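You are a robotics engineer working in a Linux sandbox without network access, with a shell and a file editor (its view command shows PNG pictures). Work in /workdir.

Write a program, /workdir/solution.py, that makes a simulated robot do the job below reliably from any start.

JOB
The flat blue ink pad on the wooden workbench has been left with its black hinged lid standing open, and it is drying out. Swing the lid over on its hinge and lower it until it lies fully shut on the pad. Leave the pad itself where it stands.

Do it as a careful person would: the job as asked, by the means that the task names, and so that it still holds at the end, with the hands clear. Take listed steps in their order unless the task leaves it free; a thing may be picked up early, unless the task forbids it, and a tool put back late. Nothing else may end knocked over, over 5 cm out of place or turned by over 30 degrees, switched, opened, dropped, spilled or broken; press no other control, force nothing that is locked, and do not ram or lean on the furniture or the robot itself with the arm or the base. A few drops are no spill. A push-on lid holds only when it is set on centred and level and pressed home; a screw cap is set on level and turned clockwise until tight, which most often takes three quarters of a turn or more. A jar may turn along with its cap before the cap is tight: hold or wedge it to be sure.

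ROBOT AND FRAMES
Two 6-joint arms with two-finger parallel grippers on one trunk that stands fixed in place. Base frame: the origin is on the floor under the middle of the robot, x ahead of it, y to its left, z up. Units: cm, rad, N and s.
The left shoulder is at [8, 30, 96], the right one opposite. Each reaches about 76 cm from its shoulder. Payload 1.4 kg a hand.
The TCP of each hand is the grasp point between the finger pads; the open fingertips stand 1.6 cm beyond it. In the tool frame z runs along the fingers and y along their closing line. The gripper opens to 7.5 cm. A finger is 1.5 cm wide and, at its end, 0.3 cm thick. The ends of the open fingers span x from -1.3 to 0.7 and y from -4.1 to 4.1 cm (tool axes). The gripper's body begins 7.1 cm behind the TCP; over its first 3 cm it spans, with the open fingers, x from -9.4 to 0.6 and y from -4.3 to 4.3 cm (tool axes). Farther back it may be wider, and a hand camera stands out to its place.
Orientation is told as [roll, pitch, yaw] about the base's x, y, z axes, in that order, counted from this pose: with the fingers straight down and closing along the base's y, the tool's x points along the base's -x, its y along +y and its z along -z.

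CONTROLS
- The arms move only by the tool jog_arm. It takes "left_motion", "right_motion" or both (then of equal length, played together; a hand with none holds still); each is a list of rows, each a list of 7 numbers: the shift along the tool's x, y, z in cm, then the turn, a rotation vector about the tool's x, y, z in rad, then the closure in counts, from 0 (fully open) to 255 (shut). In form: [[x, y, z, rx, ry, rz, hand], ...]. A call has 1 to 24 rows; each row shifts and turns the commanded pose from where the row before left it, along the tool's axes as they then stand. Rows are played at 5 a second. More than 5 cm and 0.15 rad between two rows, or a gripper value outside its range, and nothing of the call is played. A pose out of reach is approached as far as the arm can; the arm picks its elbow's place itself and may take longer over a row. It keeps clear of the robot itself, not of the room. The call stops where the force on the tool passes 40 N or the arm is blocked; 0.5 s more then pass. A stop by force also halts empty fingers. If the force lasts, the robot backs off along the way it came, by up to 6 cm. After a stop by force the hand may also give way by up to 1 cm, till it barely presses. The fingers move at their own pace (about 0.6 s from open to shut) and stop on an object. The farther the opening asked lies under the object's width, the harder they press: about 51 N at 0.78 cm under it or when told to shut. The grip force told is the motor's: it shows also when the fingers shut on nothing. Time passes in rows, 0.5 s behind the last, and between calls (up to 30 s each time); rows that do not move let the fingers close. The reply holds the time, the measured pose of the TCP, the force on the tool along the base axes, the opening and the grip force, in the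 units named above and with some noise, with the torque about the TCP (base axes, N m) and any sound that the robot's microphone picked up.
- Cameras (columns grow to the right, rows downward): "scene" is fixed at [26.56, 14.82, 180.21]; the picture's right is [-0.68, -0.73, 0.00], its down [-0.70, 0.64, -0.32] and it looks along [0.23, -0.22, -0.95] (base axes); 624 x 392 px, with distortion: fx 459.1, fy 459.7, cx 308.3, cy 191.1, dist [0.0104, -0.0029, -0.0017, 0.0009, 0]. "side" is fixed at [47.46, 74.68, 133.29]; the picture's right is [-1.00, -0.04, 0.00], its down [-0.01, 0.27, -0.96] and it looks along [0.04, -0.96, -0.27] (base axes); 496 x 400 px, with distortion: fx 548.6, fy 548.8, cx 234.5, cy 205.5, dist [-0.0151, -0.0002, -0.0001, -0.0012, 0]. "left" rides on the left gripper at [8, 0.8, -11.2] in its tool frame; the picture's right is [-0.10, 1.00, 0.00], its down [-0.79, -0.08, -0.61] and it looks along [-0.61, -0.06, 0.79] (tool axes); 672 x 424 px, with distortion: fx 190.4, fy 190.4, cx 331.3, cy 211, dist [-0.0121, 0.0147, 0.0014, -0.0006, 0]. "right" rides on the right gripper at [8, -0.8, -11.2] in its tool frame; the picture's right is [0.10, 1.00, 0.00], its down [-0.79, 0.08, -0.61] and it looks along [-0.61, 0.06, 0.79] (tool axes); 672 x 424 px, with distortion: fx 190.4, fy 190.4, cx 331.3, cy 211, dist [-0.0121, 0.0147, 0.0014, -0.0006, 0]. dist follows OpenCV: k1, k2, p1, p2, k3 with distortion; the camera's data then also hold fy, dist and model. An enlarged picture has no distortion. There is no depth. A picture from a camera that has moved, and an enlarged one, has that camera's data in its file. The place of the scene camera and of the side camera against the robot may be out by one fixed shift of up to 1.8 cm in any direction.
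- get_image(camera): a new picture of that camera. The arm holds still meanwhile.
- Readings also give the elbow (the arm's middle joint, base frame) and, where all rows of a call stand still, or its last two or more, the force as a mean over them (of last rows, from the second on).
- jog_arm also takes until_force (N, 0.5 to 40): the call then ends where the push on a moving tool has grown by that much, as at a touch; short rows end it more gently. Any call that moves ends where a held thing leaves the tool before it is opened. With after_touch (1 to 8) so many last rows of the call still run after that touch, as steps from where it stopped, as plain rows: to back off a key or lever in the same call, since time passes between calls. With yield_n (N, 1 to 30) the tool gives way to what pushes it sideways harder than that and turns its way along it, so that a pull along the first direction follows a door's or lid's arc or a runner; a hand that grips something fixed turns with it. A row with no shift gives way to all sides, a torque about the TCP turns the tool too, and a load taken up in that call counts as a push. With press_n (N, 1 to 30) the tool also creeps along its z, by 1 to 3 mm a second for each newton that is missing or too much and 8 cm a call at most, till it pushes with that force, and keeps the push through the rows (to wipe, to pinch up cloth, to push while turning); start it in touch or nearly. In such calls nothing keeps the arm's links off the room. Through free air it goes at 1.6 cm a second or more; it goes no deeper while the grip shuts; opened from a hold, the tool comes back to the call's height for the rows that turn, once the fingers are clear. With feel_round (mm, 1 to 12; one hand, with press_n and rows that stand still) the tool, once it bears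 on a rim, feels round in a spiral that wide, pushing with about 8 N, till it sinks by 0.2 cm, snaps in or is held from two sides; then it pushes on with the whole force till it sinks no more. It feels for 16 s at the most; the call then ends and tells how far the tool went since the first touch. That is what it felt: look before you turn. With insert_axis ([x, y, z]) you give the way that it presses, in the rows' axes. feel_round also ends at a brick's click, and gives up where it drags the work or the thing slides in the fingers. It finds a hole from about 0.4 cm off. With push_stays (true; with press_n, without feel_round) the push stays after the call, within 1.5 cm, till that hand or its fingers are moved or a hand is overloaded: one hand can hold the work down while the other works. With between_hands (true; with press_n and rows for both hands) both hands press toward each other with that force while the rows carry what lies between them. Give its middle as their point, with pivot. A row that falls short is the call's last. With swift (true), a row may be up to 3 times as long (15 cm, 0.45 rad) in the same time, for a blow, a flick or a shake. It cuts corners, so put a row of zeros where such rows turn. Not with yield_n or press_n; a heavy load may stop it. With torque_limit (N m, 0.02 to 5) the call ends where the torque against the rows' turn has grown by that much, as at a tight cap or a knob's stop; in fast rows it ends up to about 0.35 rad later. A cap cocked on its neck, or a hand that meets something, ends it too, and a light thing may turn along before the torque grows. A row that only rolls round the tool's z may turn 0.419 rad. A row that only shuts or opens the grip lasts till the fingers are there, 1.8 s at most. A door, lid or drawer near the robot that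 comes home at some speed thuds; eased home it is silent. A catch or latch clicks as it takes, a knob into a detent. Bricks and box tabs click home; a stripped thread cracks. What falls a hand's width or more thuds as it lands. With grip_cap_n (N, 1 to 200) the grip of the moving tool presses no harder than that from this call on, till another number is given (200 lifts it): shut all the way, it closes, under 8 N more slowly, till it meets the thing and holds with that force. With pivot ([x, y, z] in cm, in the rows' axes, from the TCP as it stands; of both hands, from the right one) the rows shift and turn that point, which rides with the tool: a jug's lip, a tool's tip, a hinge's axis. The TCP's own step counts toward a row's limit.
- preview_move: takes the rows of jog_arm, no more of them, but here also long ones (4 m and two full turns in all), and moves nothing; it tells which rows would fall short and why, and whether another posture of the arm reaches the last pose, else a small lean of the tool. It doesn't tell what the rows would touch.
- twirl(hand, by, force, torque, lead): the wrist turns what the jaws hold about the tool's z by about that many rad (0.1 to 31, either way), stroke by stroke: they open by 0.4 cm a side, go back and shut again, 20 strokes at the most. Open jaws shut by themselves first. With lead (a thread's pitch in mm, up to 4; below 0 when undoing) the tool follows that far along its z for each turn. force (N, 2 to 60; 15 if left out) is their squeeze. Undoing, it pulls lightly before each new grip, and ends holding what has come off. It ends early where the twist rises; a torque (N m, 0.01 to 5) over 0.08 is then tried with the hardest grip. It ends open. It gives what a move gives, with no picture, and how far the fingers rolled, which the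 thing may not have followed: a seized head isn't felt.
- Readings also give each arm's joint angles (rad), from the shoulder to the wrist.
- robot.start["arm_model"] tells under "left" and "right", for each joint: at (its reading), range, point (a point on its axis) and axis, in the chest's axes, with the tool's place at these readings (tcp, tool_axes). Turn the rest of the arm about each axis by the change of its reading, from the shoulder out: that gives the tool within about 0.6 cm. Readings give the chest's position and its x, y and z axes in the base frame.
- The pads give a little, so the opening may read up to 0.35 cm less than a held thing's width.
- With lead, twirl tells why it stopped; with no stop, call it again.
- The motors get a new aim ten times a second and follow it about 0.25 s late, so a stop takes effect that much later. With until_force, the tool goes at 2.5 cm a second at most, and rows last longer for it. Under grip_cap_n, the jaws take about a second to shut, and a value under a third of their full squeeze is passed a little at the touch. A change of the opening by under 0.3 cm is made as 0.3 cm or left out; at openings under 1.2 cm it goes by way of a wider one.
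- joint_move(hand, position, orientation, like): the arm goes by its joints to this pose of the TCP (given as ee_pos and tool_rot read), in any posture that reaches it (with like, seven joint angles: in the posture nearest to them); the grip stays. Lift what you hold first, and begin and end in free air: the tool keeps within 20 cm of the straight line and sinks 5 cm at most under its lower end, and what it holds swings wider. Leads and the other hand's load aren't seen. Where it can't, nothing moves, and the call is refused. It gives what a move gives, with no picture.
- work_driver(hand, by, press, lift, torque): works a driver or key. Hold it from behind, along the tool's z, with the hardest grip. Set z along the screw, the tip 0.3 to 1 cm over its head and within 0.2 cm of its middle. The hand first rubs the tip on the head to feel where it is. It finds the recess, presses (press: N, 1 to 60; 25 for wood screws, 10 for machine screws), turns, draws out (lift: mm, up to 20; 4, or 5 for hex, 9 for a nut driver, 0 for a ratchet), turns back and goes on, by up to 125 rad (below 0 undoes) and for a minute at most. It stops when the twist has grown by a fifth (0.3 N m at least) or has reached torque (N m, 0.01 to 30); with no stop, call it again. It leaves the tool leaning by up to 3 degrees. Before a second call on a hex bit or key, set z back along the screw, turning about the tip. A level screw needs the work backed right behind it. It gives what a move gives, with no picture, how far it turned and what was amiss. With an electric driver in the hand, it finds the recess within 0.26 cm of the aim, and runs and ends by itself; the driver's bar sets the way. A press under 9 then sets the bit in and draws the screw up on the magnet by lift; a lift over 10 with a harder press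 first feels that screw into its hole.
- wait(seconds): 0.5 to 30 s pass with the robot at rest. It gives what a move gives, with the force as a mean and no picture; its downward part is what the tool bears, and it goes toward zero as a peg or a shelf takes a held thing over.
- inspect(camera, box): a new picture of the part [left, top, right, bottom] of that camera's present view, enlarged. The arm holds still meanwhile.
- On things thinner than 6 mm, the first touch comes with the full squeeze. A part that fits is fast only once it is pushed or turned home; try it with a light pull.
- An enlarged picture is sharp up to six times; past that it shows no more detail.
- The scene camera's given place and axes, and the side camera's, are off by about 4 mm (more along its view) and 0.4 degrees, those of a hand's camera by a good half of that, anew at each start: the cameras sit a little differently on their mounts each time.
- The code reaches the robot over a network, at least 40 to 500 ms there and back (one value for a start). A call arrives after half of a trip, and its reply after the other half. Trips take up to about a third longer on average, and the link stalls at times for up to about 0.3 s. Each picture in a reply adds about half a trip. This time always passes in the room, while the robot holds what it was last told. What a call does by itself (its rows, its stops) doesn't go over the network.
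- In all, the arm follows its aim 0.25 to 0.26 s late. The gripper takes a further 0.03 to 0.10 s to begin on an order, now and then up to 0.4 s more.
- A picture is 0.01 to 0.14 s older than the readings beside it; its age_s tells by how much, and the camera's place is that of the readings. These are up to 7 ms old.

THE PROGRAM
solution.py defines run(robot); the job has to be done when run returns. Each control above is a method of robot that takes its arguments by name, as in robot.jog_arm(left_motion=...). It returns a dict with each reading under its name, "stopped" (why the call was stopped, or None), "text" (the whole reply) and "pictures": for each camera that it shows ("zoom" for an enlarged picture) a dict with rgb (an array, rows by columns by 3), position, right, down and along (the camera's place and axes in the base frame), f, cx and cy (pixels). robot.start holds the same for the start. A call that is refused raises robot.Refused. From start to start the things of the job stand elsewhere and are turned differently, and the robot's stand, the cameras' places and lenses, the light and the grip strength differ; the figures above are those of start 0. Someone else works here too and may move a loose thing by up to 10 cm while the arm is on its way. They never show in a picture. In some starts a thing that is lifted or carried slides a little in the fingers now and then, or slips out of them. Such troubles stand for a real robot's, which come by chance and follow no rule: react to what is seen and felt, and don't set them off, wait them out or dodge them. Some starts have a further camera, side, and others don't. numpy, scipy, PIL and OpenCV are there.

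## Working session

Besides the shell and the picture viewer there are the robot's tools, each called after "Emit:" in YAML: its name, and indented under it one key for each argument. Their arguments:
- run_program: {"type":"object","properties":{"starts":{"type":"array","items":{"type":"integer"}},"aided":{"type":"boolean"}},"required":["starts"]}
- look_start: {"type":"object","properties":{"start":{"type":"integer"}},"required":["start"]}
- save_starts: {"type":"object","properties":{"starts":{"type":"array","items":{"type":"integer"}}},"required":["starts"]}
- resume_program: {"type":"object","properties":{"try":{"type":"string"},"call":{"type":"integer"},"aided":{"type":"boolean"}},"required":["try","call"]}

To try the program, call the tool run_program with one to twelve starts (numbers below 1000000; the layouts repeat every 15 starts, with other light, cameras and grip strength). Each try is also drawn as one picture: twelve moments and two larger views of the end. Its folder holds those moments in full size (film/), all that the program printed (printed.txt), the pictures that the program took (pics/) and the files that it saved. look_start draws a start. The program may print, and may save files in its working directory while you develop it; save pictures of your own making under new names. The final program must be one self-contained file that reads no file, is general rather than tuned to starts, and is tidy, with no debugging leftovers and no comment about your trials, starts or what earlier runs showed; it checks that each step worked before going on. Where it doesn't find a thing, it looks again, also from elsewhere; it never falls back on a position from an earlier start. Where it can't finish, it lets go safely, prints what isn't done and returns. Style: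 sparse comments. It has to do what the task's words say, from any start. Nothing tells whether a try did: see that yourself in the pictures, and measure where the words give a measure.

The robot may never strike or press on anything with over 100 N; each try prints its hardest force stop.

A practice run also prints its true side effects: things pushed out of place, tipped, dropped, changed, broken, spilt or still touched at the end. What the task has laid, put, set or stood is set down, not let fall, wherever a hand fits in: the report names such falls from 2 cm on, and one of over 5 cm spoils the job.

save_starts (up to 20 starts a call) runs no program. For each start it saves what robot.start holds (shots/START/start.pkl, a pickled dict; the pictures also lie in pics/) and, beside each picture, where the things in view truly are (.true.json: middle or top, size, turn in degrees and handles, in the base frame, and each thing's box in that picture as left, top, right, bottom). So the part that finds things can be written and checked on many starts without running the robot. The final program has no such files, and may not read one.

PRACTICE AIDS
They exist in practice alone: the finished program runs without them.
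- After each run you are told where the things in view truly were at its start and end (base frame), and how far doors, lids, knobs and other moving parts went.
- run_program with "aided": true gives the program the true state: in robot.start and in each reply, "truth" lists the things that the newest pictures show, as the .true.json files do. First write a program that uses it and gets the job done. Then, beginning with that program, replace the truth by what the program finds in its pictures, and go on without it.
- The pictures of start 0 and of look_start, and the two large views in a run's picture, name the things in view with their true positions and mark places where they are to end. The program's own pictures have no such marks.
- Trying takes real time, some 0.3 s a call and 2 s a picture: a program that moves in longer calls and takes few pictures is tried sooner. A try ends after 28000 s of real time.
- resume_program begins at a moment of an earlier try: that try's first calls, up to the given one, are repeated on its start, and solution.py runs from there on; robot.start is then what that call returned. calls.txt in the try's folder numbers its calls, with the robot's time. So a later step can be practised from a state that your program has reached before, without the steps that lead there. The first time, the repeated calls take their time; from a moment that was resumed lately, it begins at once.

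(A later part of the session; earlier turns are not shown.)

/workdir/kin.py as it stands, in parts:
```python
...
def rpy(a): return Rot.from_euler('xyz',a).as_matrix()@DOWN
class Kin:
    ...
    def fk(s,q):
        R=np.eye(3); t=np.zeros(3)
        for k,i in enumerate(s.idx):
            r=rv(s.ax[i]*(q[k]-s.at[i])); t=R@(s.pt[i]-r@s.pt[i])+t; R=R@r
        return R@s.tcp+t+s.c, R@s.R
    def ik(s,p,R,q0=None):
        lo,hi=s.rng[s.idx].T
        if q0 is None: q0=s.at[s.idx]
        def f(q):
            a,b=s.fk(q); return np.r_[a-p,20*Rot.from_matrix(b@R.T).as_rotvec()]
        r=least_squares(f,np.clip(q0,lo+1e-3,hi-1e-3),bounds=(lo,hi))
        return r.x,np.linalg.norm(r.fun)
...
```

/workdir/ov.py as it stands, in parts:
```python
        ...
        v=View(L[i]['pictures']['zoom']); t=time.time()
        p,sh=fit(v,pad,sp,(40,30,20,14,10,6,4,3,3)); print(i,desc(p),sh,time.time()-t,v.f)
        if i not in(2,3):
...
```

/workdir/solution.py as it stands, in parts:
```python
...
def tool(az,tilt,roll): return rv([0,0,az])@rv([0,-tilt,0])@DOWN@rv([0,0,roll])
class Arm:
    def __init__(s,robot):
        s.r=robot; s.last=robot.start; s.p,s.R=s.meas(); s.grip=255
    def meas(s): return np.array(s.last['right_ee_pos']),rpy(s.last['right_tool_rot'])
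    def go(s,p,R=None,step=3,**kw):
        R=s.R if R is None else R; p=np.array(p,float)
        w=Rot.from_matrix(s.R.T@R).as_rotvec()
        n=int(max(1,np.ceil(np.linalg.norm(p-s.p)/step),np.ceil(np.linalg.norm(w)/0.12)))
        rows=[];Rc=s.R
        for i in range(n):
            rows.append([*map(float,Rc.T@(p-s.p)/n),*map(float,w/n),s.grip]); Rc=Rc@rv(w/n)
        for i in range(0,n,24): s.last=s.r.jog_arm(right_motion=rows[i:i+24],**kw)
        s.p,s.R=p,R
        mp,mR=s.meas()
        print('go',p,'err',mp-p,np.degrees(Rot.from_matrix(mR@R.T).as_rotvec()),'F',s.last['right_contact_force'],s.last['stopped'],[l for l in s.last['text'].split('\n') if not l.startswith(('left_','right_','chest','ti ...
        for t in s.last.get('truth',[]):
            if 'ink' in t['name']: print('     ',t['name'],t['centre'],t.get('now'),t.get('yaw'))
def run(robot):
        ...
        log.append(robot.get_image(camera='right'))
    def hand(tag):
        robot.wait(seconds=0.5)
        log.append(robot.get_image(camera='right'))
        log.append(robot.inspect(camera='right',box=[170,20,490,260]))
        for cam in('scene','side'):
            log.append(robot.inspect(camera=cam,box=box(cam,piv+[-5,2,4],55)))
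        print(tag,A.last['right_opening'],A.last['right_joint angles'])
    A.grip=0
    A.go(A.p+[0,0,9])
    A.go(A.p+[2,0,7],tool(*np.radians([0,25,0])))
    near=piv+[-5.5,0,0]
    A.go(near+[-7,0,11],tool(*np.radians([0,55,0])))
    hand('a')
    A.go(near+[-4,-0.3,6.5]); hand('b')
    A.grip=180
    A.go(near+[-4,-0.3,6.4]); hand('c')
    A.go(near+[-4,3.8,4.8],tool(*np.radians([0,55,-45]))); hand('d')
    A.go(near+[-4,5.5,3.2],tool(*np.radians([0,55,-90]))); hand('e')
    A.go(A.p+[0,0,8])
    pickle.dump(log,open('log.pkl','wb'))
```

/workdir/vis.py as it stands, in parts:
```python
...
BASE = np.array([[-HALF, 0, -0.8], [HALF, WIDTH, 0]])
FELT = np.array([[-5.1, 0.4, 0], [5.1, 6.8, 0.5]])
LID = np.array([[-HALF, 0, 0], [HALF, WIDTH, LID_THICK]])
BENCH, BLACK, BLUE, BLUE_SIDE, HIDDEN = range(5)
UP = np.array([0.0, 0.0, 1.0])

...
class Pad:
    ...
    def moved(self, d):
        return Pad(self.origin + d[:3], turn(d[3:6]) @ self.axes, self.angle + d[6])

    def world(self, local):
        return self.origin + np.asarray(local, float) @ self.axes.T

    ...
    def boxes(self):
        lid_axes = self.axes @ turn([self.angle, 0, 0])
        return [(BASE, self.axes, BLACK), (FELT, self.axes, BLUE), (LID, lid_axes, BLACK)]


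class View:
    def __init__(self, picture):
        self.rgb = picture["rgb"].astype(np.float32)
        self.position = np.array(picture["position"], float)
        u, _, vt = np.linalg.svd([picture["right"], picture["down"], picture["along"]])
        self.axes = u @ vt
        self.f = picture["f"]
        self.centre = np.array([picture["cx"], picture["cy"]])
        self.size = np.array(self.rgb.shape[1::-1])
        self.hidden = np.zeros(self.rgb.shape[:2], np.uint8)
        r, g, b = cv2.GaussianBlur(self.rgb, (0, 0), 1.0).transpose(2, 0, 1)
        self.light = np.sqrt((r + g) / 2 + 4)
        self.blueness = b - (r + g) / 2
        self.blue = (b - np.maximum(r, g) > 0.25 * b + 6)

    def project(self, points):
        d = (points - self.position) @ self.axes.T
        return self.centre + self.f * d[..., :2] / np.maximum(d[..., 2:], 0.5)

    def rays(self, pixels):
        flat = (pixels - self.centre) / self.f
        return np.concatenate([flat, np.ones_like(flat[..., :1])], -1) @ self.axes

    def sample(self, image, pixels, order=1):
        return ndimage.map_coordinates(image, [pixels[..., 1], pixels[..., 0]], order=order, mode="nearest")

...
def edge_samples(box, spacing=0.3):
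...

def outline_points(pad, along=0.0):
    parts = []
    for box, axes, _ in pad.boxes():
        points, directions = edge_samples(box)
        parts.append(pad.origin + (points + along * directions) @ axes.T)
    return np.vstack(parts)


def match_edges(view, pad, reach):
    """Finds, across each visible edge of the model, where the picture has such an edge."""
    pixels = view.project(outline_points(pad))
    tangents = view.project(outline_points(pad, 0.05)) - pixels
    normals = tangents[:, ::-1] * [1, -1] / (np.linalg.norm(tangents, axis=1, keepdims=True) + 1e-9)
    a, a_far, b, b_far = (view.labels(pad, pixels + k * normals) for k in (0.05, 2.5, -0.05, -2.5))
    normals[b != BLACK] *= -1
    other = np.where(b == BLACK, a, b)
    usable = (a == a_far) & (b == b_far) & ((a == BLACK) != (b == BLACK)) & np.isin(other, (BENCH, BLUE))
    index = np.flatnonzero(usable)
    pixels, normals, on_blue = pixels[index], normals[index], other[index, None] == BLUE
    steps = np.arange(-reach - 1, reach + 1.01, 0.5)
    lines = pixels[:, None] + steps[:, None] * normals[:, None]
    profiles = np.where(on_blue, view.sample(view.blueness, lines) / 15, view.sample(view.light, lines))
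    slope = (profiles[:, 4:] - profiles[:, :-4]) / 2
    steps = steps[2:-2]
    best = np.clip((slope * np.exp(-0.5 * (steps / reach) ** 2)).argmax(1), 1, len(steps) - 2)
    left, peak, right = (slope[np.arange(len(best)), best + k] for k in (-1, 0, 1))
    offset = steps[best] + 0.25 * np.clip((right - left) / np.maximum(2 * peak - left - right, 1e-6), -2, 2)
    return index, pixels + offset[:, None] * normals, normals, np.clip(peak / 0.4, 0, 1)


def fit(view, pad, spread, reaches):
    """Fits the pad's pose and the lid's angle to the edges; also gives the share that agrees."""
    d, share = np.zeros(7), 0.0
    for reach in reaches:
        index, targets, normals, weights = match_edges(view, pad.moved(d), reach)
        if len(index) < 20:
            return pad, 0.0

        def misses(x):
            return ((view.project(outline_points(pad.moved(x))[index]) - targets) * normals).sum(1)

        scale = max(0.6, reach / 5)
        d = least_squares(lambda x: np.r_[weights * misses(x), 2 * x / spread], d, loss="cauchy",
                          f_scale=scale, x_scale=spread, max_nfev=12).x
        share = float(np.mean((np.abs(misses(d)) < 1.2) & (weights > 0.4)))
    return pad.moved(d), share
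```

View /workdir/m.png

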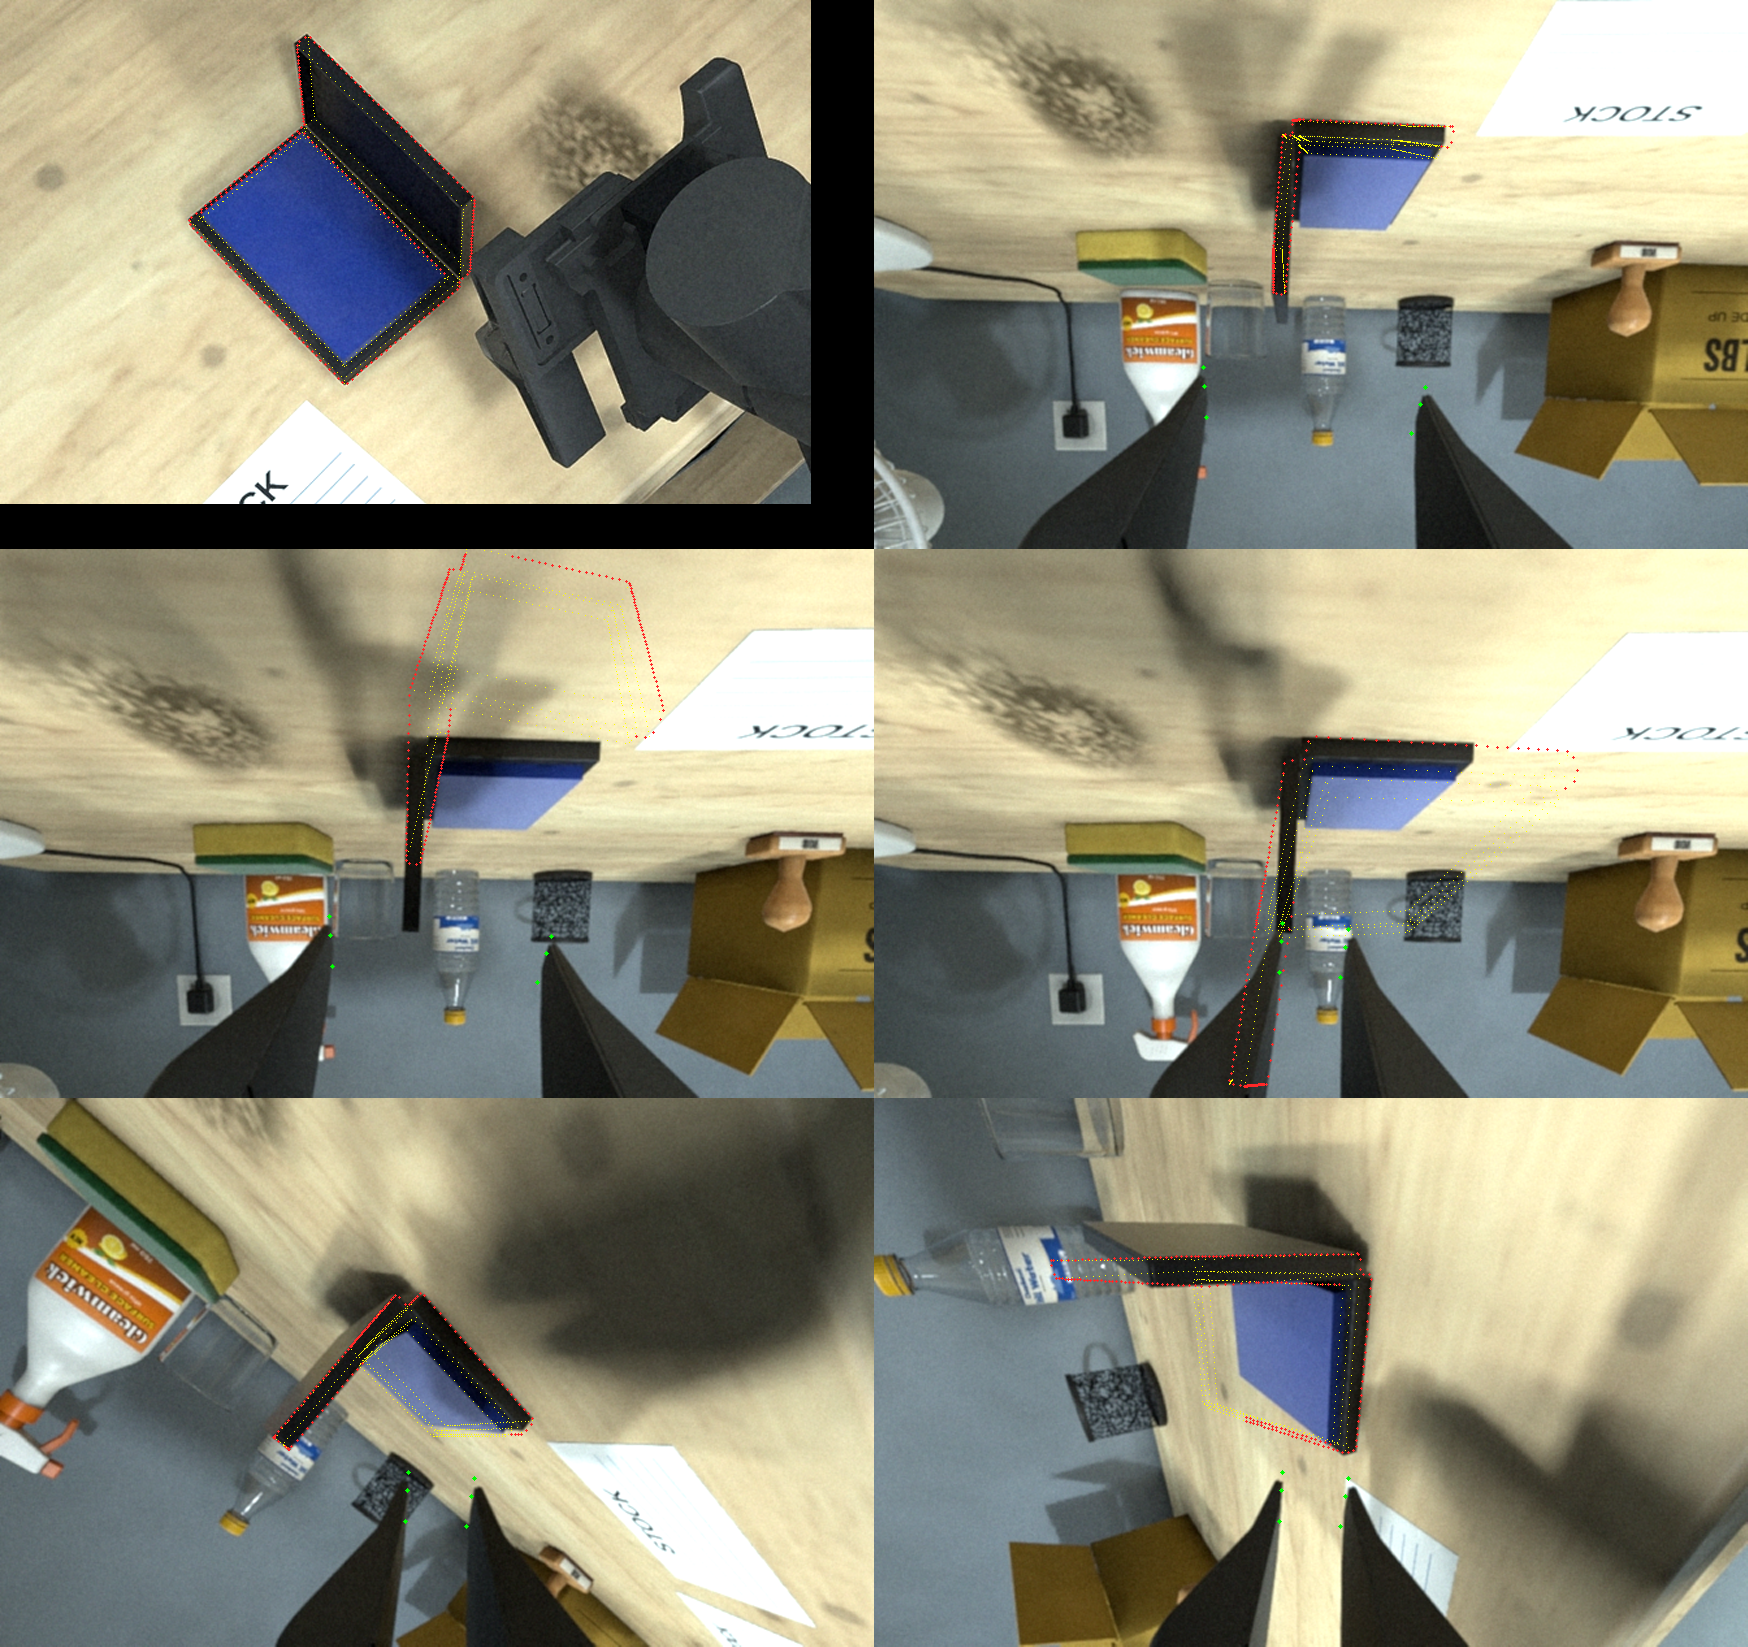

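```bash
cd /workdir; python3 - <<'E'
s=open('vis.py').read()
s=s[:s.index('def match_edges')]
a=s.index("        self.light = np.sqrt"); b=s.index("    def project")
s=s[:a]+'''        blueness = np.maximum(b - np.maximum(r, g), 0)
        self.channels = {"light": np.sqrt((r + g) / 2 + 4), "blueness": blueness / 10, "blue": np.sqrt(b + 4)}
        self.blue = blueness > 0.22 * b + 5

'''+s[b:]
s=s.replace("UP = np.array",'''# The picture channel that rises from the first surface to the second.
EDGES = {(BLACK, BENCH): "light", (BLUE_SIDE, BENCH): "light", (BLACK, BLUE): "blueness",
         (BENCH, BLUE): "blueness", (BLUE_SIDE, BLUE): "blue"}
UP = np.array''')
s+='''def match_edges(view, pad, reach):
    """Finds, across each visible edge of the model, where the picture has such an edge."""
    pixels = view.project(outline_points(pad))
    tangents = view.project(outline_points(pad, 0.05)) - pixels
    normals = tangents[:, ::-1] * [1, -1] / (np.linalg.norm(tangents, axis=1, keepdims=True) + 1e-9)
    a, a_far, b, b_far = (view.labels(pad, pixels + k * normals) for k in (0.05, 2.5, -0.05, -2.5))
    steps = np.arange(-reach - 1, reach + 1.01, 0.5)
    profiles = np.full((len(pixels), len(steps)), np.nan)
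    for (low, high), channel in EDGES.items():
        normals[(a == low) & (b == high)] *= -1
        these = (a == a_far) & (b == b_far) & (((a == low) & (b == high)) | ((a == high) & (b == low)))
        lines = pixels[these, None] + steps[:, None] * normals[these, None]
        profiles[these] = view.sample(view.channels[channel], lines)
    index = np.flatnonzero(~np.isnan(profiles[:, 0]))
    slope, steps = (profiles[index, 4:] - profiles[index, :-4]) / 2, steps[2:-2]
    best = np.clip((slope * np.exp(-0.5 * (steps / reach) ** 2)).argmax(1), 1, len(steps) - 2)
    left, peak, right = (slope[np.arange(len(best)), best + k] for k in (-1, 0, 1))
    offset = steps[best] + 0.25 * np.clip((right - left) / np.maximum(2 * peak - left - right, 1e-6), -2, 2)
    normals = normals[index]
    return index, pixels[index] + offset[:, None] * normals, normals, np.clip(peak / 0.3, 0, 1)


def fit(view, pad, spread, reaches):
    """Fits the pad's pose and the lid's angle to the edges; also gives the share that agrees."""
    d, share = np.zeros(7), 0.0
    for reach in reaches:
        index, targets, normals, weights = match_edges(view, pad.moved(d), reach)
        if len(index) < 20:
            return pad, 0.0

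        def misses(x):
            return ((view.project(outline_points(pad.moved(x))[index]) - targets) * normals).sum(1)

        def cost(x):
            e = misses(x) / max(0.6, reach / 5)
            return np.r_[weights * np.sign(e) * np.sqrt(np.log1p(e * e)), 2 * x / spread]

        d = least_squares(cost, d, x_scale=spread, max_nfev=10).x
        share = float(np.mean((np.abs(misses(d)) < 1.2) & (weights > 0.4)))
    return pad.moved(d), share


def blue_patches(view):
    mask = cv2.morphologyEx(view.blue.astype(np.uint8), cv2.MORPH_OPEN, np.ones((3, 3), np.uint8))
    count, labels, stats, _ = cv2.connectedComponentsWithStats(mask)
    order = 1 + np.argsort(-stats[1:, cv2.CC_STAT_AREA])
    return [np.argwhere(labels == k)[:, ::-1].astype(float) for k in order[:4] if stats[k, cv2.CC_STAT_AREA] > 120]


def shift_onto(view, pad, patch):
    """Shifts the model until its felt has the place and size of a blue patch."""
    for _ in range(3):
        corners = view.project(outline_points(pad))
        low, high = np.maximum(corners.min(0), 0), np.minimum(corners.max(0), view.size)
        grid = np.mgrid[low[0]:high[0]:2, low[1]:high[1]:2].reshape(2, -1).T
        felt = grid[np.isin(view.labels(pad, grid), (BLUE, BLUE_SIDE))] if len(grid) else grid
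        if len(felt) < 10:
            break
        depth = (pad.world(FELT.mean(0)) - view.position) @ view.axes[2]
        ratio = np.clip(np.sqrt(felt.var(0).sum() / patch.var(0).sum()), 0.8, 1.25)
        shift = depth * (ratio * view.rays(patch.mean(0)) - view.rays(felt.mean(0)))
        pad = Pad(pad.origin + shift, pad.axes, pad.angle)
    return pad
'''
s=s.replace('''def outline_points(pad, along=0.0):
    parts = []
    for box, axes, _ in pad.boxes():
        points, directions = edge_samples(box)
        parts.append(pad.origin + (points + along * directions) @ axes.T)
    return np.vstack(parts)
''','''SAMPLES = [edge_samples(box) for box in (BASE, FELT, LID)]


def outline_points(pad, along=0.0):
    return pad.origin + np.vstack([(points + along * directions) @ axes.T
                                   for (points, directions), (_, axes, _) in zip(SAMPLES, pad.boxes())])
''')
open('vis.py','w').write(s)
s=open('ov.py').read()
s=s.replace("p,sh=fit(v,pad,sp,(40,30,20,14,10,6,4,3,3))","p=shift_onto(v,pad,blue_patches(v)[0]); p,sh=fit(v,p,sp,(14,10,6,4,3,3))")
open('ov.py','w').write(s)
E
python3 ov.py
```

```text
2 [ 62.7  -10.2   89.62] rot [ 0.24 -0.13  0.28] ang 93.5 0.9365079365079365 0.1070713996887207 1624.8
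3 [ 63.35 -10.94  89.85] rot [-0.01  0.04  0.31] ang 93.4 0.769811320754717 0.09591341018676758 1901.2
1 [ 63.14 -11.54  88.65] rot [-3.77  5.27  0.04] ang 92.0 0.9421965317919075 0.08182168006896973 334.6
5 [ 66.58 -10.22  87.42] rot [-5.23  1.41 -3.44] ang 104.0 0.4533898305084746 0.07995891571044922 334.6
9 [ 63.76 -11.23  88.61] rot [-3.47  4.92  0.19] ang 91.7 0.9306930693069307 0.08582592010498047 334.6
13 [ 64.39 -10.29  89.22] rot [-4.39  4.2   4.39] ang 92.5 0.7699115044247787 0.08669424057006836 334.6
17 [ 64.14 -10.4   89.45] rot [-4.99  3.92 -0.23] ang 92.9 0.8222222222222222 0.08484625816345215 334.6
```

View /workdir/m.png

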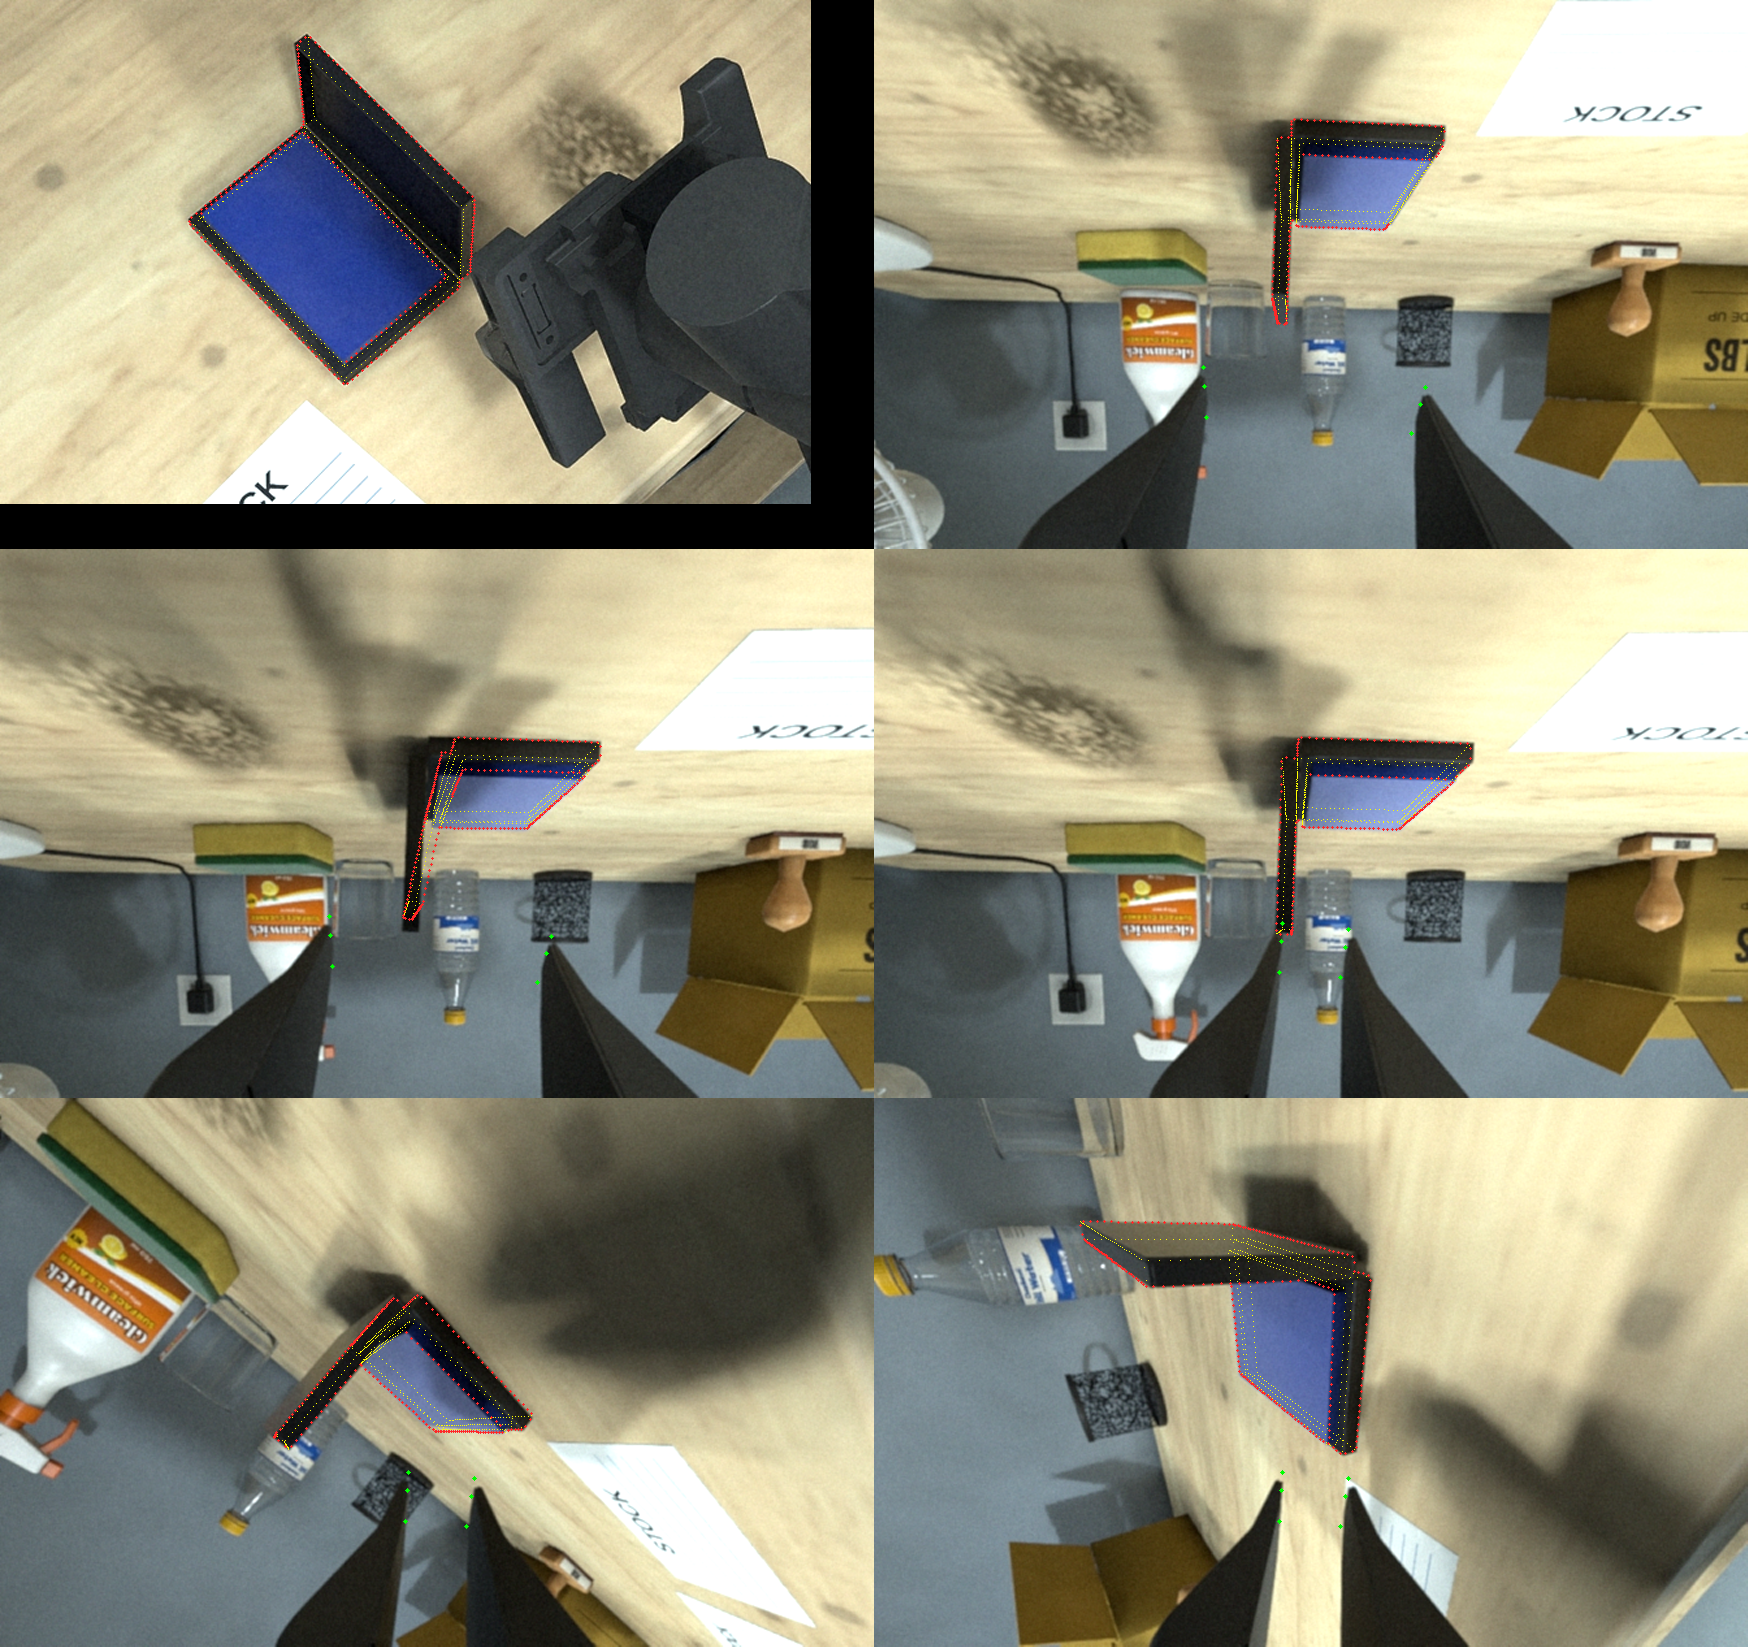

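```bash
cd /workdir; python3 - <<'E'
s=open('solution.py').read()
s=s[:s.index("    def hand(tag)")]
s=s.replace("        print('go'","        LOG.append((p,R,s.last['right_ee_pos'],s.last['right_tool_rot'],s.last['right_joint angles'],s.last['right_contact_force']));return\n        print('go'").replace("class Arm:","LOG=[]\nclass Arm:")
s+='''    A.grip=180
    A.go(A.p+[0,0,9])
    A.go(A.p+[2,0,7],tool(*np.radians([0,25,0])))
    near=piv+[-5.5,0,0]
    A.go(near+[-7,0,11],tool(*np.radians([0,55,0])))
    A.go(near+[-4,6,9],tool(*np.radians([0,55,-90])))
    for d,n in (([0,0,-.25],10),([-.2,0,0],8),([0,0,.25],10),([.2,0,0],8),([0,.3,0],4),([0,-.3,0],4),([-.15,0,-.15],10),([-.2,0,0],5)):
        for i in range(n): A.go(A.p+d)
    pickle.dump((LOG,robot.start),open('log.pkl','wb'))
'''
open('solution.py','w').write(s)
E
```

```text
(no output)
```

Emit:
run_program:
  starts: [0,8]
  aided: true

```text
start 0: the program ran to its end; ended at 54 s after 63 calls; force stops 0; side effects: none; picture: runs/005_start0/film.png
truly, at the start (base frame, cm): ink pad lid middle [63.0, -10.7, 94.4], turned to 92.2 degrees (shut 0.0, open 180.0); stock card middle [54.8, 21.0, 90.0], turned -90.0 degrees; boxed bulb middle [57.8, 37.0, 95.7], turned -77.0 degrees; boxed bulb middle [54.8, 48.0, 95.7], turned -90.0 degrees; stock card middle [53.8, 5.0, 90.0], turned -85.0 degrees; right dispatch bench drawer middle [64.5, -15.9, 77.8], slid to 0.0 (shut 0.0, open 41.5); ink pad middle [63.0, -6.4, 90.7], turned -180.0 degrees; boxed bulb middle [56.8, 60.0, 95.7], turned -78.0 degrees; rubber stamp middle [73.8, 20.2, 93.9], turned -90.0 degrees; desk fan speed dial middle [67.3, -52.0, 94.7], turned to 0.0 degrees (shut 0.0, open 120.0); sponge middle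 [76.8, -23.0, 91.6]; front open carton flap middle [75.3, 40.0, 107.8], turned to 135.0 degrees (shut 0.0, open 150.0); desk fan middle [74.3, -52.0, 109.9], turned -90.0 degrees
truly, at the end (base frame, cm): ink pad lid middle [63.0, -10.7, 94.4], turned to 92.2 degrees (shut 0.0, open 180.0); stock card middle [53.8, 5.0, 90.0], turned -85.0 degrees; ink pad middle [63.0, -6.4, 90.7], turned -180.0 degrees; stock card middle [54.8, 21.0, 90.0], turned -90.0 degrees; boxed bulb middle [57.8, 37.0, 95.7], turned -77.0 degrees; boxed bulb middle [54.8, 48.0, 95.7], turned -90.0 degrees; right dispatch bench drawer middle [64.5, -15.9, 77.8], slid to 0.0 (shut 0.0, open 41.5); sponge middle [76.8, -23.0, 91.6]; rubber stamp middle [73.8, 20.2, 93.9], turned -90.0 degrees; boxed bulb middle [56.8, 60.0, 95.7], turned -78.0 degrees; front open carton flap middle [75.3, 40.0, 107.8], turned to 135.0 degrees (shut 0.0, open 150.0)
truly, parts that move: ink pad lid turns from 0 (shut) to 180 (open) degrees: 92.2 at the start, 92.2 to 92.2 on the way, 92.2 at the end; right dispatch bench drawer slides from 0 (shut) to 415 (open) mm: 0 at the start, 0 to 0 on the way, 0 at the end; desk fan speed dial turns from 0 (shut) to 120 (open) degrees: 0 at the start, 0 to 0 on the way, 0 at the end; front open carton flap turns from 0 (shut) to 150 (open) degrees: 135 at the start, 135 to 135 on the way, 135 at the end; desk fan vanes turns from 0 (shut) to 180 (open) degrees: 0 at the start, 0 to 0 on the way, 0 at the end

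start 8: the program ran to its end; ended at 57 s after 63 calls; force stops 0; side effects: none; picture: runs/005_start8/film.png
truly, at the start (base frame, cm): ink pad lid middle [68.0, -15.7, 94.4], turned to 92.2 degrees (shut 0.0, open 180.0); boxed bulb middle [62.8, 32.0, 95.7], turned -77.0 degrees; stock card middle [59.8, 16.0, 90.0], turned -90.0 degrees; boxed bulb middle [59.8, 43.0, 95.7], turned -90.0 degrees; right dispatch bench drawer middle [69.5, -20.9, 77.8], slid to 0.0 (shut 0.0, open 41.5); ink pad middle [68.0, -11.4, 90.7], turned -180.0 degrees; boxed bulb middle [61.8, 55.0, 95.7], turned -78.0 degrees; stock card middle [58.8, 0.0, 90.0], turned -85.0 degrees; sponge middle [81.8, -28.0, 91.6]; desk fan speed dial middle [72.3, -57.0, 94.7], turned to 0.0 degrees (shut 0.0, open 120.0); rubber stamp middle [78.8, -9.2, 93.9], turned -90.0 degrees
truly, at the end (base frame, cm): ink pad lid middle [68.0, -15.7, 94.4], turned to 92.2 degrees (shut 0.0, open 180.0); stock card middle [58.8, 0.0, 90.0], turned -85.0 degrees; ink pad middle [68.0, -11.4, 90.7], turned -180.0 degrees; rubber stamp middle [78.8, -9.2, 93.9], turned -90.0 degrees; boxed bulb middle [62.8, 32.0, 95.7], turned -77.0 degrees; stock card middle [59.8, 16.0, 90.0], turned -90.0 degrees; boxed bulb middle [59.8, 43.0, 95.7], turned -90.0 degrees; right dispatch bench drawer middle [69.5, -20.9, 77.8], slid to 0.0 (shut 0.0, open 41.5); sponge middle [81.8, -28.0, 91.6]; boxed bulb middle [61.8, 55.0, 95.7], turned -78.0 degrees; tumbler middle [98.8, -22.0, 94.6], turned 180.0 degrees
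truly, parts that move: ink pad lid turns from 0 (shut) to 180 (open) degrees: 92.2 at the start, 92.2 to 92.2 on the way, 92.2 at the end; right dispatch bench drawer slides from 0 (shut) to 415 (open) mm: 0 at the start, 0 to 0 on the way, 0 at the end; desk fan speed dial turns from 0 (shut) to 120 (open) degrees: 0 at the start, 0 to 0 on the way, 0 at the end; desk fan vanes turns from 0 (shut) to 180 (open) degrees: 0 at the start, 0 to 0 on the way, 0 at the end
```

```bash
cd /workdir; cat > fr.py <<'E'
import pickle,numpy as np
from kin import *
np.set_printoptions(precision=2,suppress=True,linewidth=200)
for n in (0,8):
    L,st=pickle.load(open(f'runs/005_start{n}/log.pkl','rb')); K=Kin(st,'right'); prev=None
    for i,(p,R,mp,mr,q,F) in enumerate(L):
        q=np.array(q)[K.idx]
        qc,e=K.ik(p,R,q); qm,e=K.ik(np.array(mp),rpy(mr),q)
        if prev is not None and (n==0 or i%3==0): print(i,'step',p-prev[0],'err',np.array(mp)-p,'dq',np.round(1000*(qc-prev[1])).astype(int),'lag',np.round(1000*(qc-qm)).astype(int), 'model',np.abs(K.fk(q)[0]-mp).max().round(2))
        prev=(p,qc)
E
python3 fr.py
```

```text
1 step [2. 0. 7.] err [ 0.01 -0.05 -0.21] dq [  -4 -309  133 -259   -7    7] lag [-1 -2 -6  4 -4  0] model 0.05
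2 step [ 8.68 19.99 -3.02] err [-0.06 -0.09  0.3 ] dq [ 539  110  223 -783  434  330] lag [ 3  9 -2  0  8  7] model 0.04
3 step [ 3.  6. -2.] err [-0.17 -0.26  0.16] dq [  192   296  -203   -23   144 -1426] lag [  2  12 -10  -3   2  -6] model 0.08
4 step [ 0.    0.   -0.25] err [-0.05 -0.17  0.33] dq [ 0  2  7 -9  0  0] lag [ 3 10 -1 -5  3 -6] model 0.04
5 step [ 0.    0.   -0.25] err [-0.03 -0.05  0.64] dq [ 0  2  7 -9  0  0] lag [ 1 11  6 -9  3 -8] model 0.02
6 step [ 0.    0.   -0.25] err [ 0.06 -0.04  0.85] dq [ 0  2  7 -9  0  0] lag [ 2 12 10 -9  3 -7] model 0.08
7 step [ 0.    0.   -0.25] err [ 0.03 -0.05  0.7 ] dq [ 0  2  7 -9  0  0] lag [ 2 11  7 -7  2 -7] model 0.03
8 step [ 0.    0.   -0.25] err [-0.04 -0.05  0.68] dq [ 0  2  7 -9  0  0] lag [  1  12   6 -10   3  -8] model 0.04
9 step [ 0.    0.   -0.25] err [ 0.04 -0.07  0.78] dq [ 0  2  7 -9  0  0] lag [  2  12  10 -11   2  -7] model 0.03
10 step [ 0.    0.   -0.25] err [ 0.05 -0.01  0.75] dq [ 0  2  7 -9  0  0] lag [  1  10  11 -10   2  -7] model 0.01
11 step [ 0.    0.   -0.25] err [ 0.05 -0.05  0.83] dq [ 0  2  6 -9  0  0] lag [  2  12  11 -12   3  -6] model 0.03
12 step [ 0.    0.   -0.25] err [ 0.07 -0.03  0.73] dq [ 0  2  6 -9  0  0] lag [  2  10  10 -10   2  -7] model 0.07
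13 step [ 0.    0.   -0.25] err [ 0.02 -0.04  0.74] dq [ 0  3  6 -9  0  0] lag [  1  12   8 -10   1  -8] model 0.06
14 step [-0.2  0.   0. ] err [ 0.07 -0.07  0.53] dq [ 3 -5  8 -1  2  2] lag [ 3  8  7 -8  4 -6] model 0.04
15 step [-0.2  0.   0. ] err [ 0.16 -0.06  0.33] dq [ 3 -5  8 -1  2  2] lag [ 4  3  8 -5  5 -3] model 0.01
16 step [-0.2  0.   0. ] err [ 0.21 -0.06  0.1 ] dq [ 3 -5  8 -1  2  2] lag [ 5 -2  8 -5  7  0] model 0.03
17 step [-0.2  0.   0. ] err [ 0.21 -0.09 -0.31] dq [ 3 -5  8 -1  2  2] lag [ 6 -8  6 -4 10  2] model 0.06
18 step [-0.2  0.   0. ] err [ 0.3   0.02 -0.27] dq [ 3 -5  8 -1  2  3] lag [  6 -10   9  -1  11   5] model 0.06
19 step [-0.2  0.   0. ] err [ 0.26 -0.03 -0.56] dq [ 3 -5  8 -1  2  3] lag [  6 -14   7  -1  11   6] model 0.04
20 step [-0.2  0.   0. ] err [ 0.3   0.08 -0.56] dq [ 3 -5  8 -1  2  3] lag [  5 -18  13  -4  10   5] model 0.05
21 step [-0.2  0.   0. ] err [ 0.31 -0.01 -0.59] dq [ 3 -5  8 -1  2  3] lag [  7 -17  10  -4  11   7] model 0.05
22 step [0.   0.   0.25] err [ 0.31 -0.01 -0.7 ] dq [ 0 -3 -6  9  0  0] lag [  7 -17   4   5  11   7] model 0.01
23 step [0.   0.   0.25] err [ 0.17 -0.01 -0.85] dq [ 0 -3 -6  9  0  0] lag [  4 -16  -3   8   9   5] model 0.06
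24 step [0.   0.   0.25] err [ 0.08  0.02 -1.03] dq [ 0 -3 -6  9  0  0] lag [  2 -18  -4   5   8   3] model 0.09
25 step [0.   0.   0.25] err [ 0.12  0.05 -0.87] dq [ 0 -2 -7  9  0  0] lag [  2 -16  -3   8   8   4] model 0.05
26 step [0.   0.   0.25] err [ 0.14  0.01 -1.01] dq [ 0 -2 -7  9  0  0] lag [  3 -18  -5   9   8   5] model 0.03
27 step [0.   0.   0.25] err [ 0.19  0.09 -0.96] dq [ 0 -2 -7  9  0  0] lag [  3 -20  -2  10   8   4] model 0.05
28 step [0.   0.   0.25] err [ 0.17  0.05 -0.91] dq [ 0 -2 -7  9  0  0] lag [  3 -18  -2   9   7   5] model 0.08
29 step [0.   0.   0.25] err [ 0.16  0.07 -1.01] dq [ 0 -2 -7  9  0  0] lag [  3 -20  -2   8   8   4] model 0.05
30 step [0.   0.   0.25] err [ 0.1   0.   -0.93] dq [ 0 -2 -7  9  0  0] lag [  3 -14  -9  12   8   4] model 0.03
31 step [0.   0.   0.25] err [ 0.12 -0.01 -1.  ] dq [ 0 -2 -7  9  0  0] lag [  3 -16  -8  10   8   5] model 0.01
32 step [0.2 0.  0. ] err [ 0.08  0.02 -0.75] dq [-3  5 -8  1 -2 -3] lag [  2 -11  -7   9   7   3] model 0.04
33 step [0.2 0.  0. ] err [-0.02 -0.05 -0.6 ] dq [-3  5 -8  1 -2 -3] lag [  1  -5 -12  10   4   1] model 0.07
34 step [0.2 0.  0. ] err [-0.07  0.05 -0.3 ] dq [-3  5 -8  1 -2 -3] lag [-1 -1 -9 10  1 -3] model 0.04
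35 step [0.2 0.  0. ] err [-0.15  0.12 -0.04] dq [-3  6 -8  1 -2 -3] lag [-4  3 -6  4  0 -5] model 0.03
36 step [0.2 0.  0. ] err [-0.13 -0.02  0.15] dq [-3  6 -8  1 -2 -2] lag [-2  7 -8  5 -3 -6] model 0.02
37 step [0.2 0.  0. ] err [-0.21 -0.15  0.16] dq [-3  6 -8  1 -2 -2] lag [ -1  12 -14   7  -4  -7] model 0.05
38 step [0.2 0.  0. ] err [-0.25 -0.08  0.21] dq [-3  6 -8  1 -2 -2] lag [ -3  12 -14   7  -6  -8] model 0.04
39 step [0.2 0.  0. ] err [-0.27  0.02  0.24] dq [-3  6 -8  1 -2 -2] lag [ -5  12 -14  10  -7  -9] model 0.04
40 step [0.  0.3 0. ] err [-0.12 -0.07  0.38] dq [  5   8 -13   7   4   4] lag [ -1  12 -10  10  -5  -7] model 0.04
41 step [0.  0.3 0. ] err [-0.04 -0.2   0.34] dq [  5   8 -14   7   4   4] lag [  2  14 -14  12   0  -3] model 0.05
42 step [0.  0.3 0. ] err [ 0.04 -0.24  0.22] dq [  5   9 -14   7   3   4] lag [  4  12 -16  16   3   1] model 0.02
43 step [0.  0.3 0. ] err [ 0.07 -0.26  0.23] dq [  5   9 -14   8   3   4] lag [  6  13 -17  17   6   6] model 0.02
44 step [ 0.  -0.3  0. ] err [ 0.13 -0.06  0.26] dq [-5 -9 14 -8 -3 -4] lag [ 3  5 -2  9  3  2] model 0.04
45 step [ 0.  -0.3  0. ] err [0.12 0.   0.01] dq [-5 -9 14 -7 -3 -4] lag [ 1 -4  5  1 -1 -3] model 0.06
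46 step [ 0.  -0.3  0. ] err [-0.01  0.12 -0.4 ] dq [-5 -8 14 -7 -4 -4] lag [ -2 -11   5  -3  -4  -6] model 0.06
47 step [ 0.  -0.3  0. ] err [-0.01  0.15 -0.62] dq [-5 -8 13 -7 -4 -4] lag [ -3 -17   8  -6  -5  -7] model 0.08
48 step [-0.15  0.   -0.15] err [ 0.06  0.07 -0.59] dq [ 2 -3 11 -7  2  2] lag [ -1 -16   8  -6  -4  -5] model 0.02
49 step [-0.15  0.   -0.15] err [ 0.12  0.03 -0.52] dq [ 2 -3 11 -6  2  2] lag [  1 -16  10  -7  -2  -3] model 0.06
50 step [-0.15  0.   -0.15] err [ 0.13  0.04 -0.51] dq [ 2 -3 10 -6  2  2] lag [  1 -17  12 -11   0  -1] model 0.05
51 step [-0.15  0.   -0.15] err [ 0.13  0.   -0.57] dq [ 2 -3 10 -6  2  2] lag [  2 -17  12 -11   2  -2] model 0.03
52 step [-0.15  0.   -0.15] err [ 0.15 -0.05 -0.52] dq [ 2 -3 10 -6  2  2] lag [  3 -15  10 -11   3   2] model 0.02
53 step [-0.15  0.   -0.15] err [ 0.13  0.01 -0.5 ] dq [ 2 -3 10 -6  2  2] lag [  2 -16  13 -14   3   2] model 0.03
54 step [-0.15  0.   -0.15] err [ 0.18  0.   -0.58] dq [ 2 -3 10 -6  2  2] lag [  4 -16  10  -9   6   4] model 0.03
55 step [-0.15  0.   -0.15] err [ 0.13  0.08 -0.53] dq [ 2 -3 10 -6  2  2] lag [  2 -15  10 -10   7   4] model 0.05
56 step [-0.15  0.   -0.15] err [ 0.11  0.01 -0.58] dq [ 2 -3 10 -6  2  2] lag [  3 -14   8 -10   8   4] model 0.05
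57 step [-0.15  0.   -0.15] err [ 0.11 -0.05 -0.58] dq [ 2 -3 10 -6  2  2] lag [  4 -12   6  -9   9   5] model 0.04
58 step [-0.2  0.   0. ] err [ 0.19 -0.02 -0.53] dq [ 3 -5  8 -1  2  3] lag [  5 -14   8  -8   9   6] model 0.02
59 step [-0.2  0.   0. ] err [ 0.16  0.05 -0.52] dq [ 3 -5  8 -1  2  3] lag [  3 -15  10  -9   8   4] model 0.02
60 step [-0.2  0.   0. ] err [ 0.12 -0.04 -0.55] dq [ 3 -5  8 -1  2  3] lag [  4 -13   7 -11   9   5] model 0.04
61 step [-0.2  0.   0. ] err [ 0.21 -0.03 -0.52] dq [ 3 -5  7 -1  2  3] lag [  5 -14   8  -7  10   6] model 0.02
62 step [-0.2  0.   0. ] err [ 0.22 -0.03 -0.58] dq [ 3 -5  7 -1  2  3] lag [  5 -15   8  -6   9   7] model 0.07
3 step [ 3.  6. -2.] err [-0.02 -0.16  0.48] dq [  206   242  -137   -53   162 -1433] lag [ 4 12 -1 -3  6 -2] model 0.05
6 step [ 0.    0.   -0.25] err [ 0.13 -0.06  0.79] dq [ 0  2  7 -9  0  0] lag [ 4 10  9 -5  6 -1] model 0.08
9 step [ 0.    0.   -0.25] err [ 0.11 -0.05  0.96] dq [ 0  2  7 -9  0  0] lag [  3  13  12 -11   5  -2] model 0.05
12 step [ 0.    0.   -0.25] err [ 0.   -0.03  0.84] dq [ 0  2  6 -9  0  0] lag [ 2 15  4 -6  5  0] model 0.05
15 step [-0.2  0.   0. ] err [0.19 0.04 0.55] dq [ 2 -6 10 -3  2  2] lag [  3   3  15 -11   6   2] model 0.02
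18 step [-0.2  0.   0. ] err [ 0.23  0.03 -0.38] dq [ 2 -6 10 -3  2  2] lag [  3 -15  16 -13   6   7] model 0.04
21 step [-0.2  0.   0. ] err [ 0.26  0.14 -0.58] dq [ 2 -6  9 -2  2  2] lag [  2 -21  18 -11   5   8] model 0.04
24 step [0.   0.   0.25] err [ 0.17  0.08 -0.98] dq [ 0 -3 -6  9  0  0] lag [  2 -21   1   6   6   9] model 0.01
27 step [0.   0.   0.25] err [ 0.05  0.   -1.14] dq [ 0 -2 -7  9  0  0] lag [  2 -18  -8   7   7  10] model 0.05
30 step [0.   0.   0.25] err [ 0.09  0.01 -1.04] dq [ 0 -2 -7  9  0  0] lag [  2 -16 -11  14   5   9] model 0.02
33 step [0.2 0.  0. ] err [ 0.02  0.09 -0.4 ] dq [ -2   6 -10   2  -2  -2] lag [-1 -5 -7 11  1  6] model 0.04
36 step [0.2 0.  0. ] err [-0.16  0.19  0.31] dq [ -2   6 -10   3  -2  -2] lag [-5  9 -9 10 -4  0] model 0.02
39 step [0.2 0.  0. ] err [-0.2   0.12  0.29] dq [ -2   7 -10   3  -2  -2] lag [ -6  10 -12  12 -10  -4] model 0.04
42 step [0.  0.3 0. ] err [ 0.03 -0.13  0.4 ] dq [  5   7 -12   6   4   4] lag [ 3 10 -8  9  2  7] model 0.08
45 step [ 0.  -0.3  0. ] err [0.1  0.22 0.44] dq [-5 -7 12 -6 -4 -4] lag [-3 -2 16 -7 -4  2] model 0.04
48 step [-0.15  0.   -0.15] err [-0.05  0.25 -0.59] dq [ 2 -4 12 -8  1  1] lag [ -6 -16   7  -6  -9  -2] model 0.1
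51 step [-0.15  0.   -0.15] err [ 0.03  0.13 -0.71] dq [ 2 -4 12 -7  1  1] lag [ -3 -18   8  -7  -4   1] model 0.04
54 step [-0.15  0.   -0.15] err [ 0.05  0.05 -0.54] dq [ 2 -3 11 -7  1  1] lag [ -1 -14   7  -8  -1   4] model 0.09
57 step [-0.15  0.   -0.15] err [ 0.07 -0.06 -0.65] dq [ 2 -3 11 -7  1  1] lag [  2 -13   2  -5   3   9] model 0.07
60 step [-0.2  0.   0. ] err [ 0.24 -0.01 -0.64] dq [ 3 -6  9 -2  2  2] lag [  4 -18  10  -6   6  11] model 0.03
```

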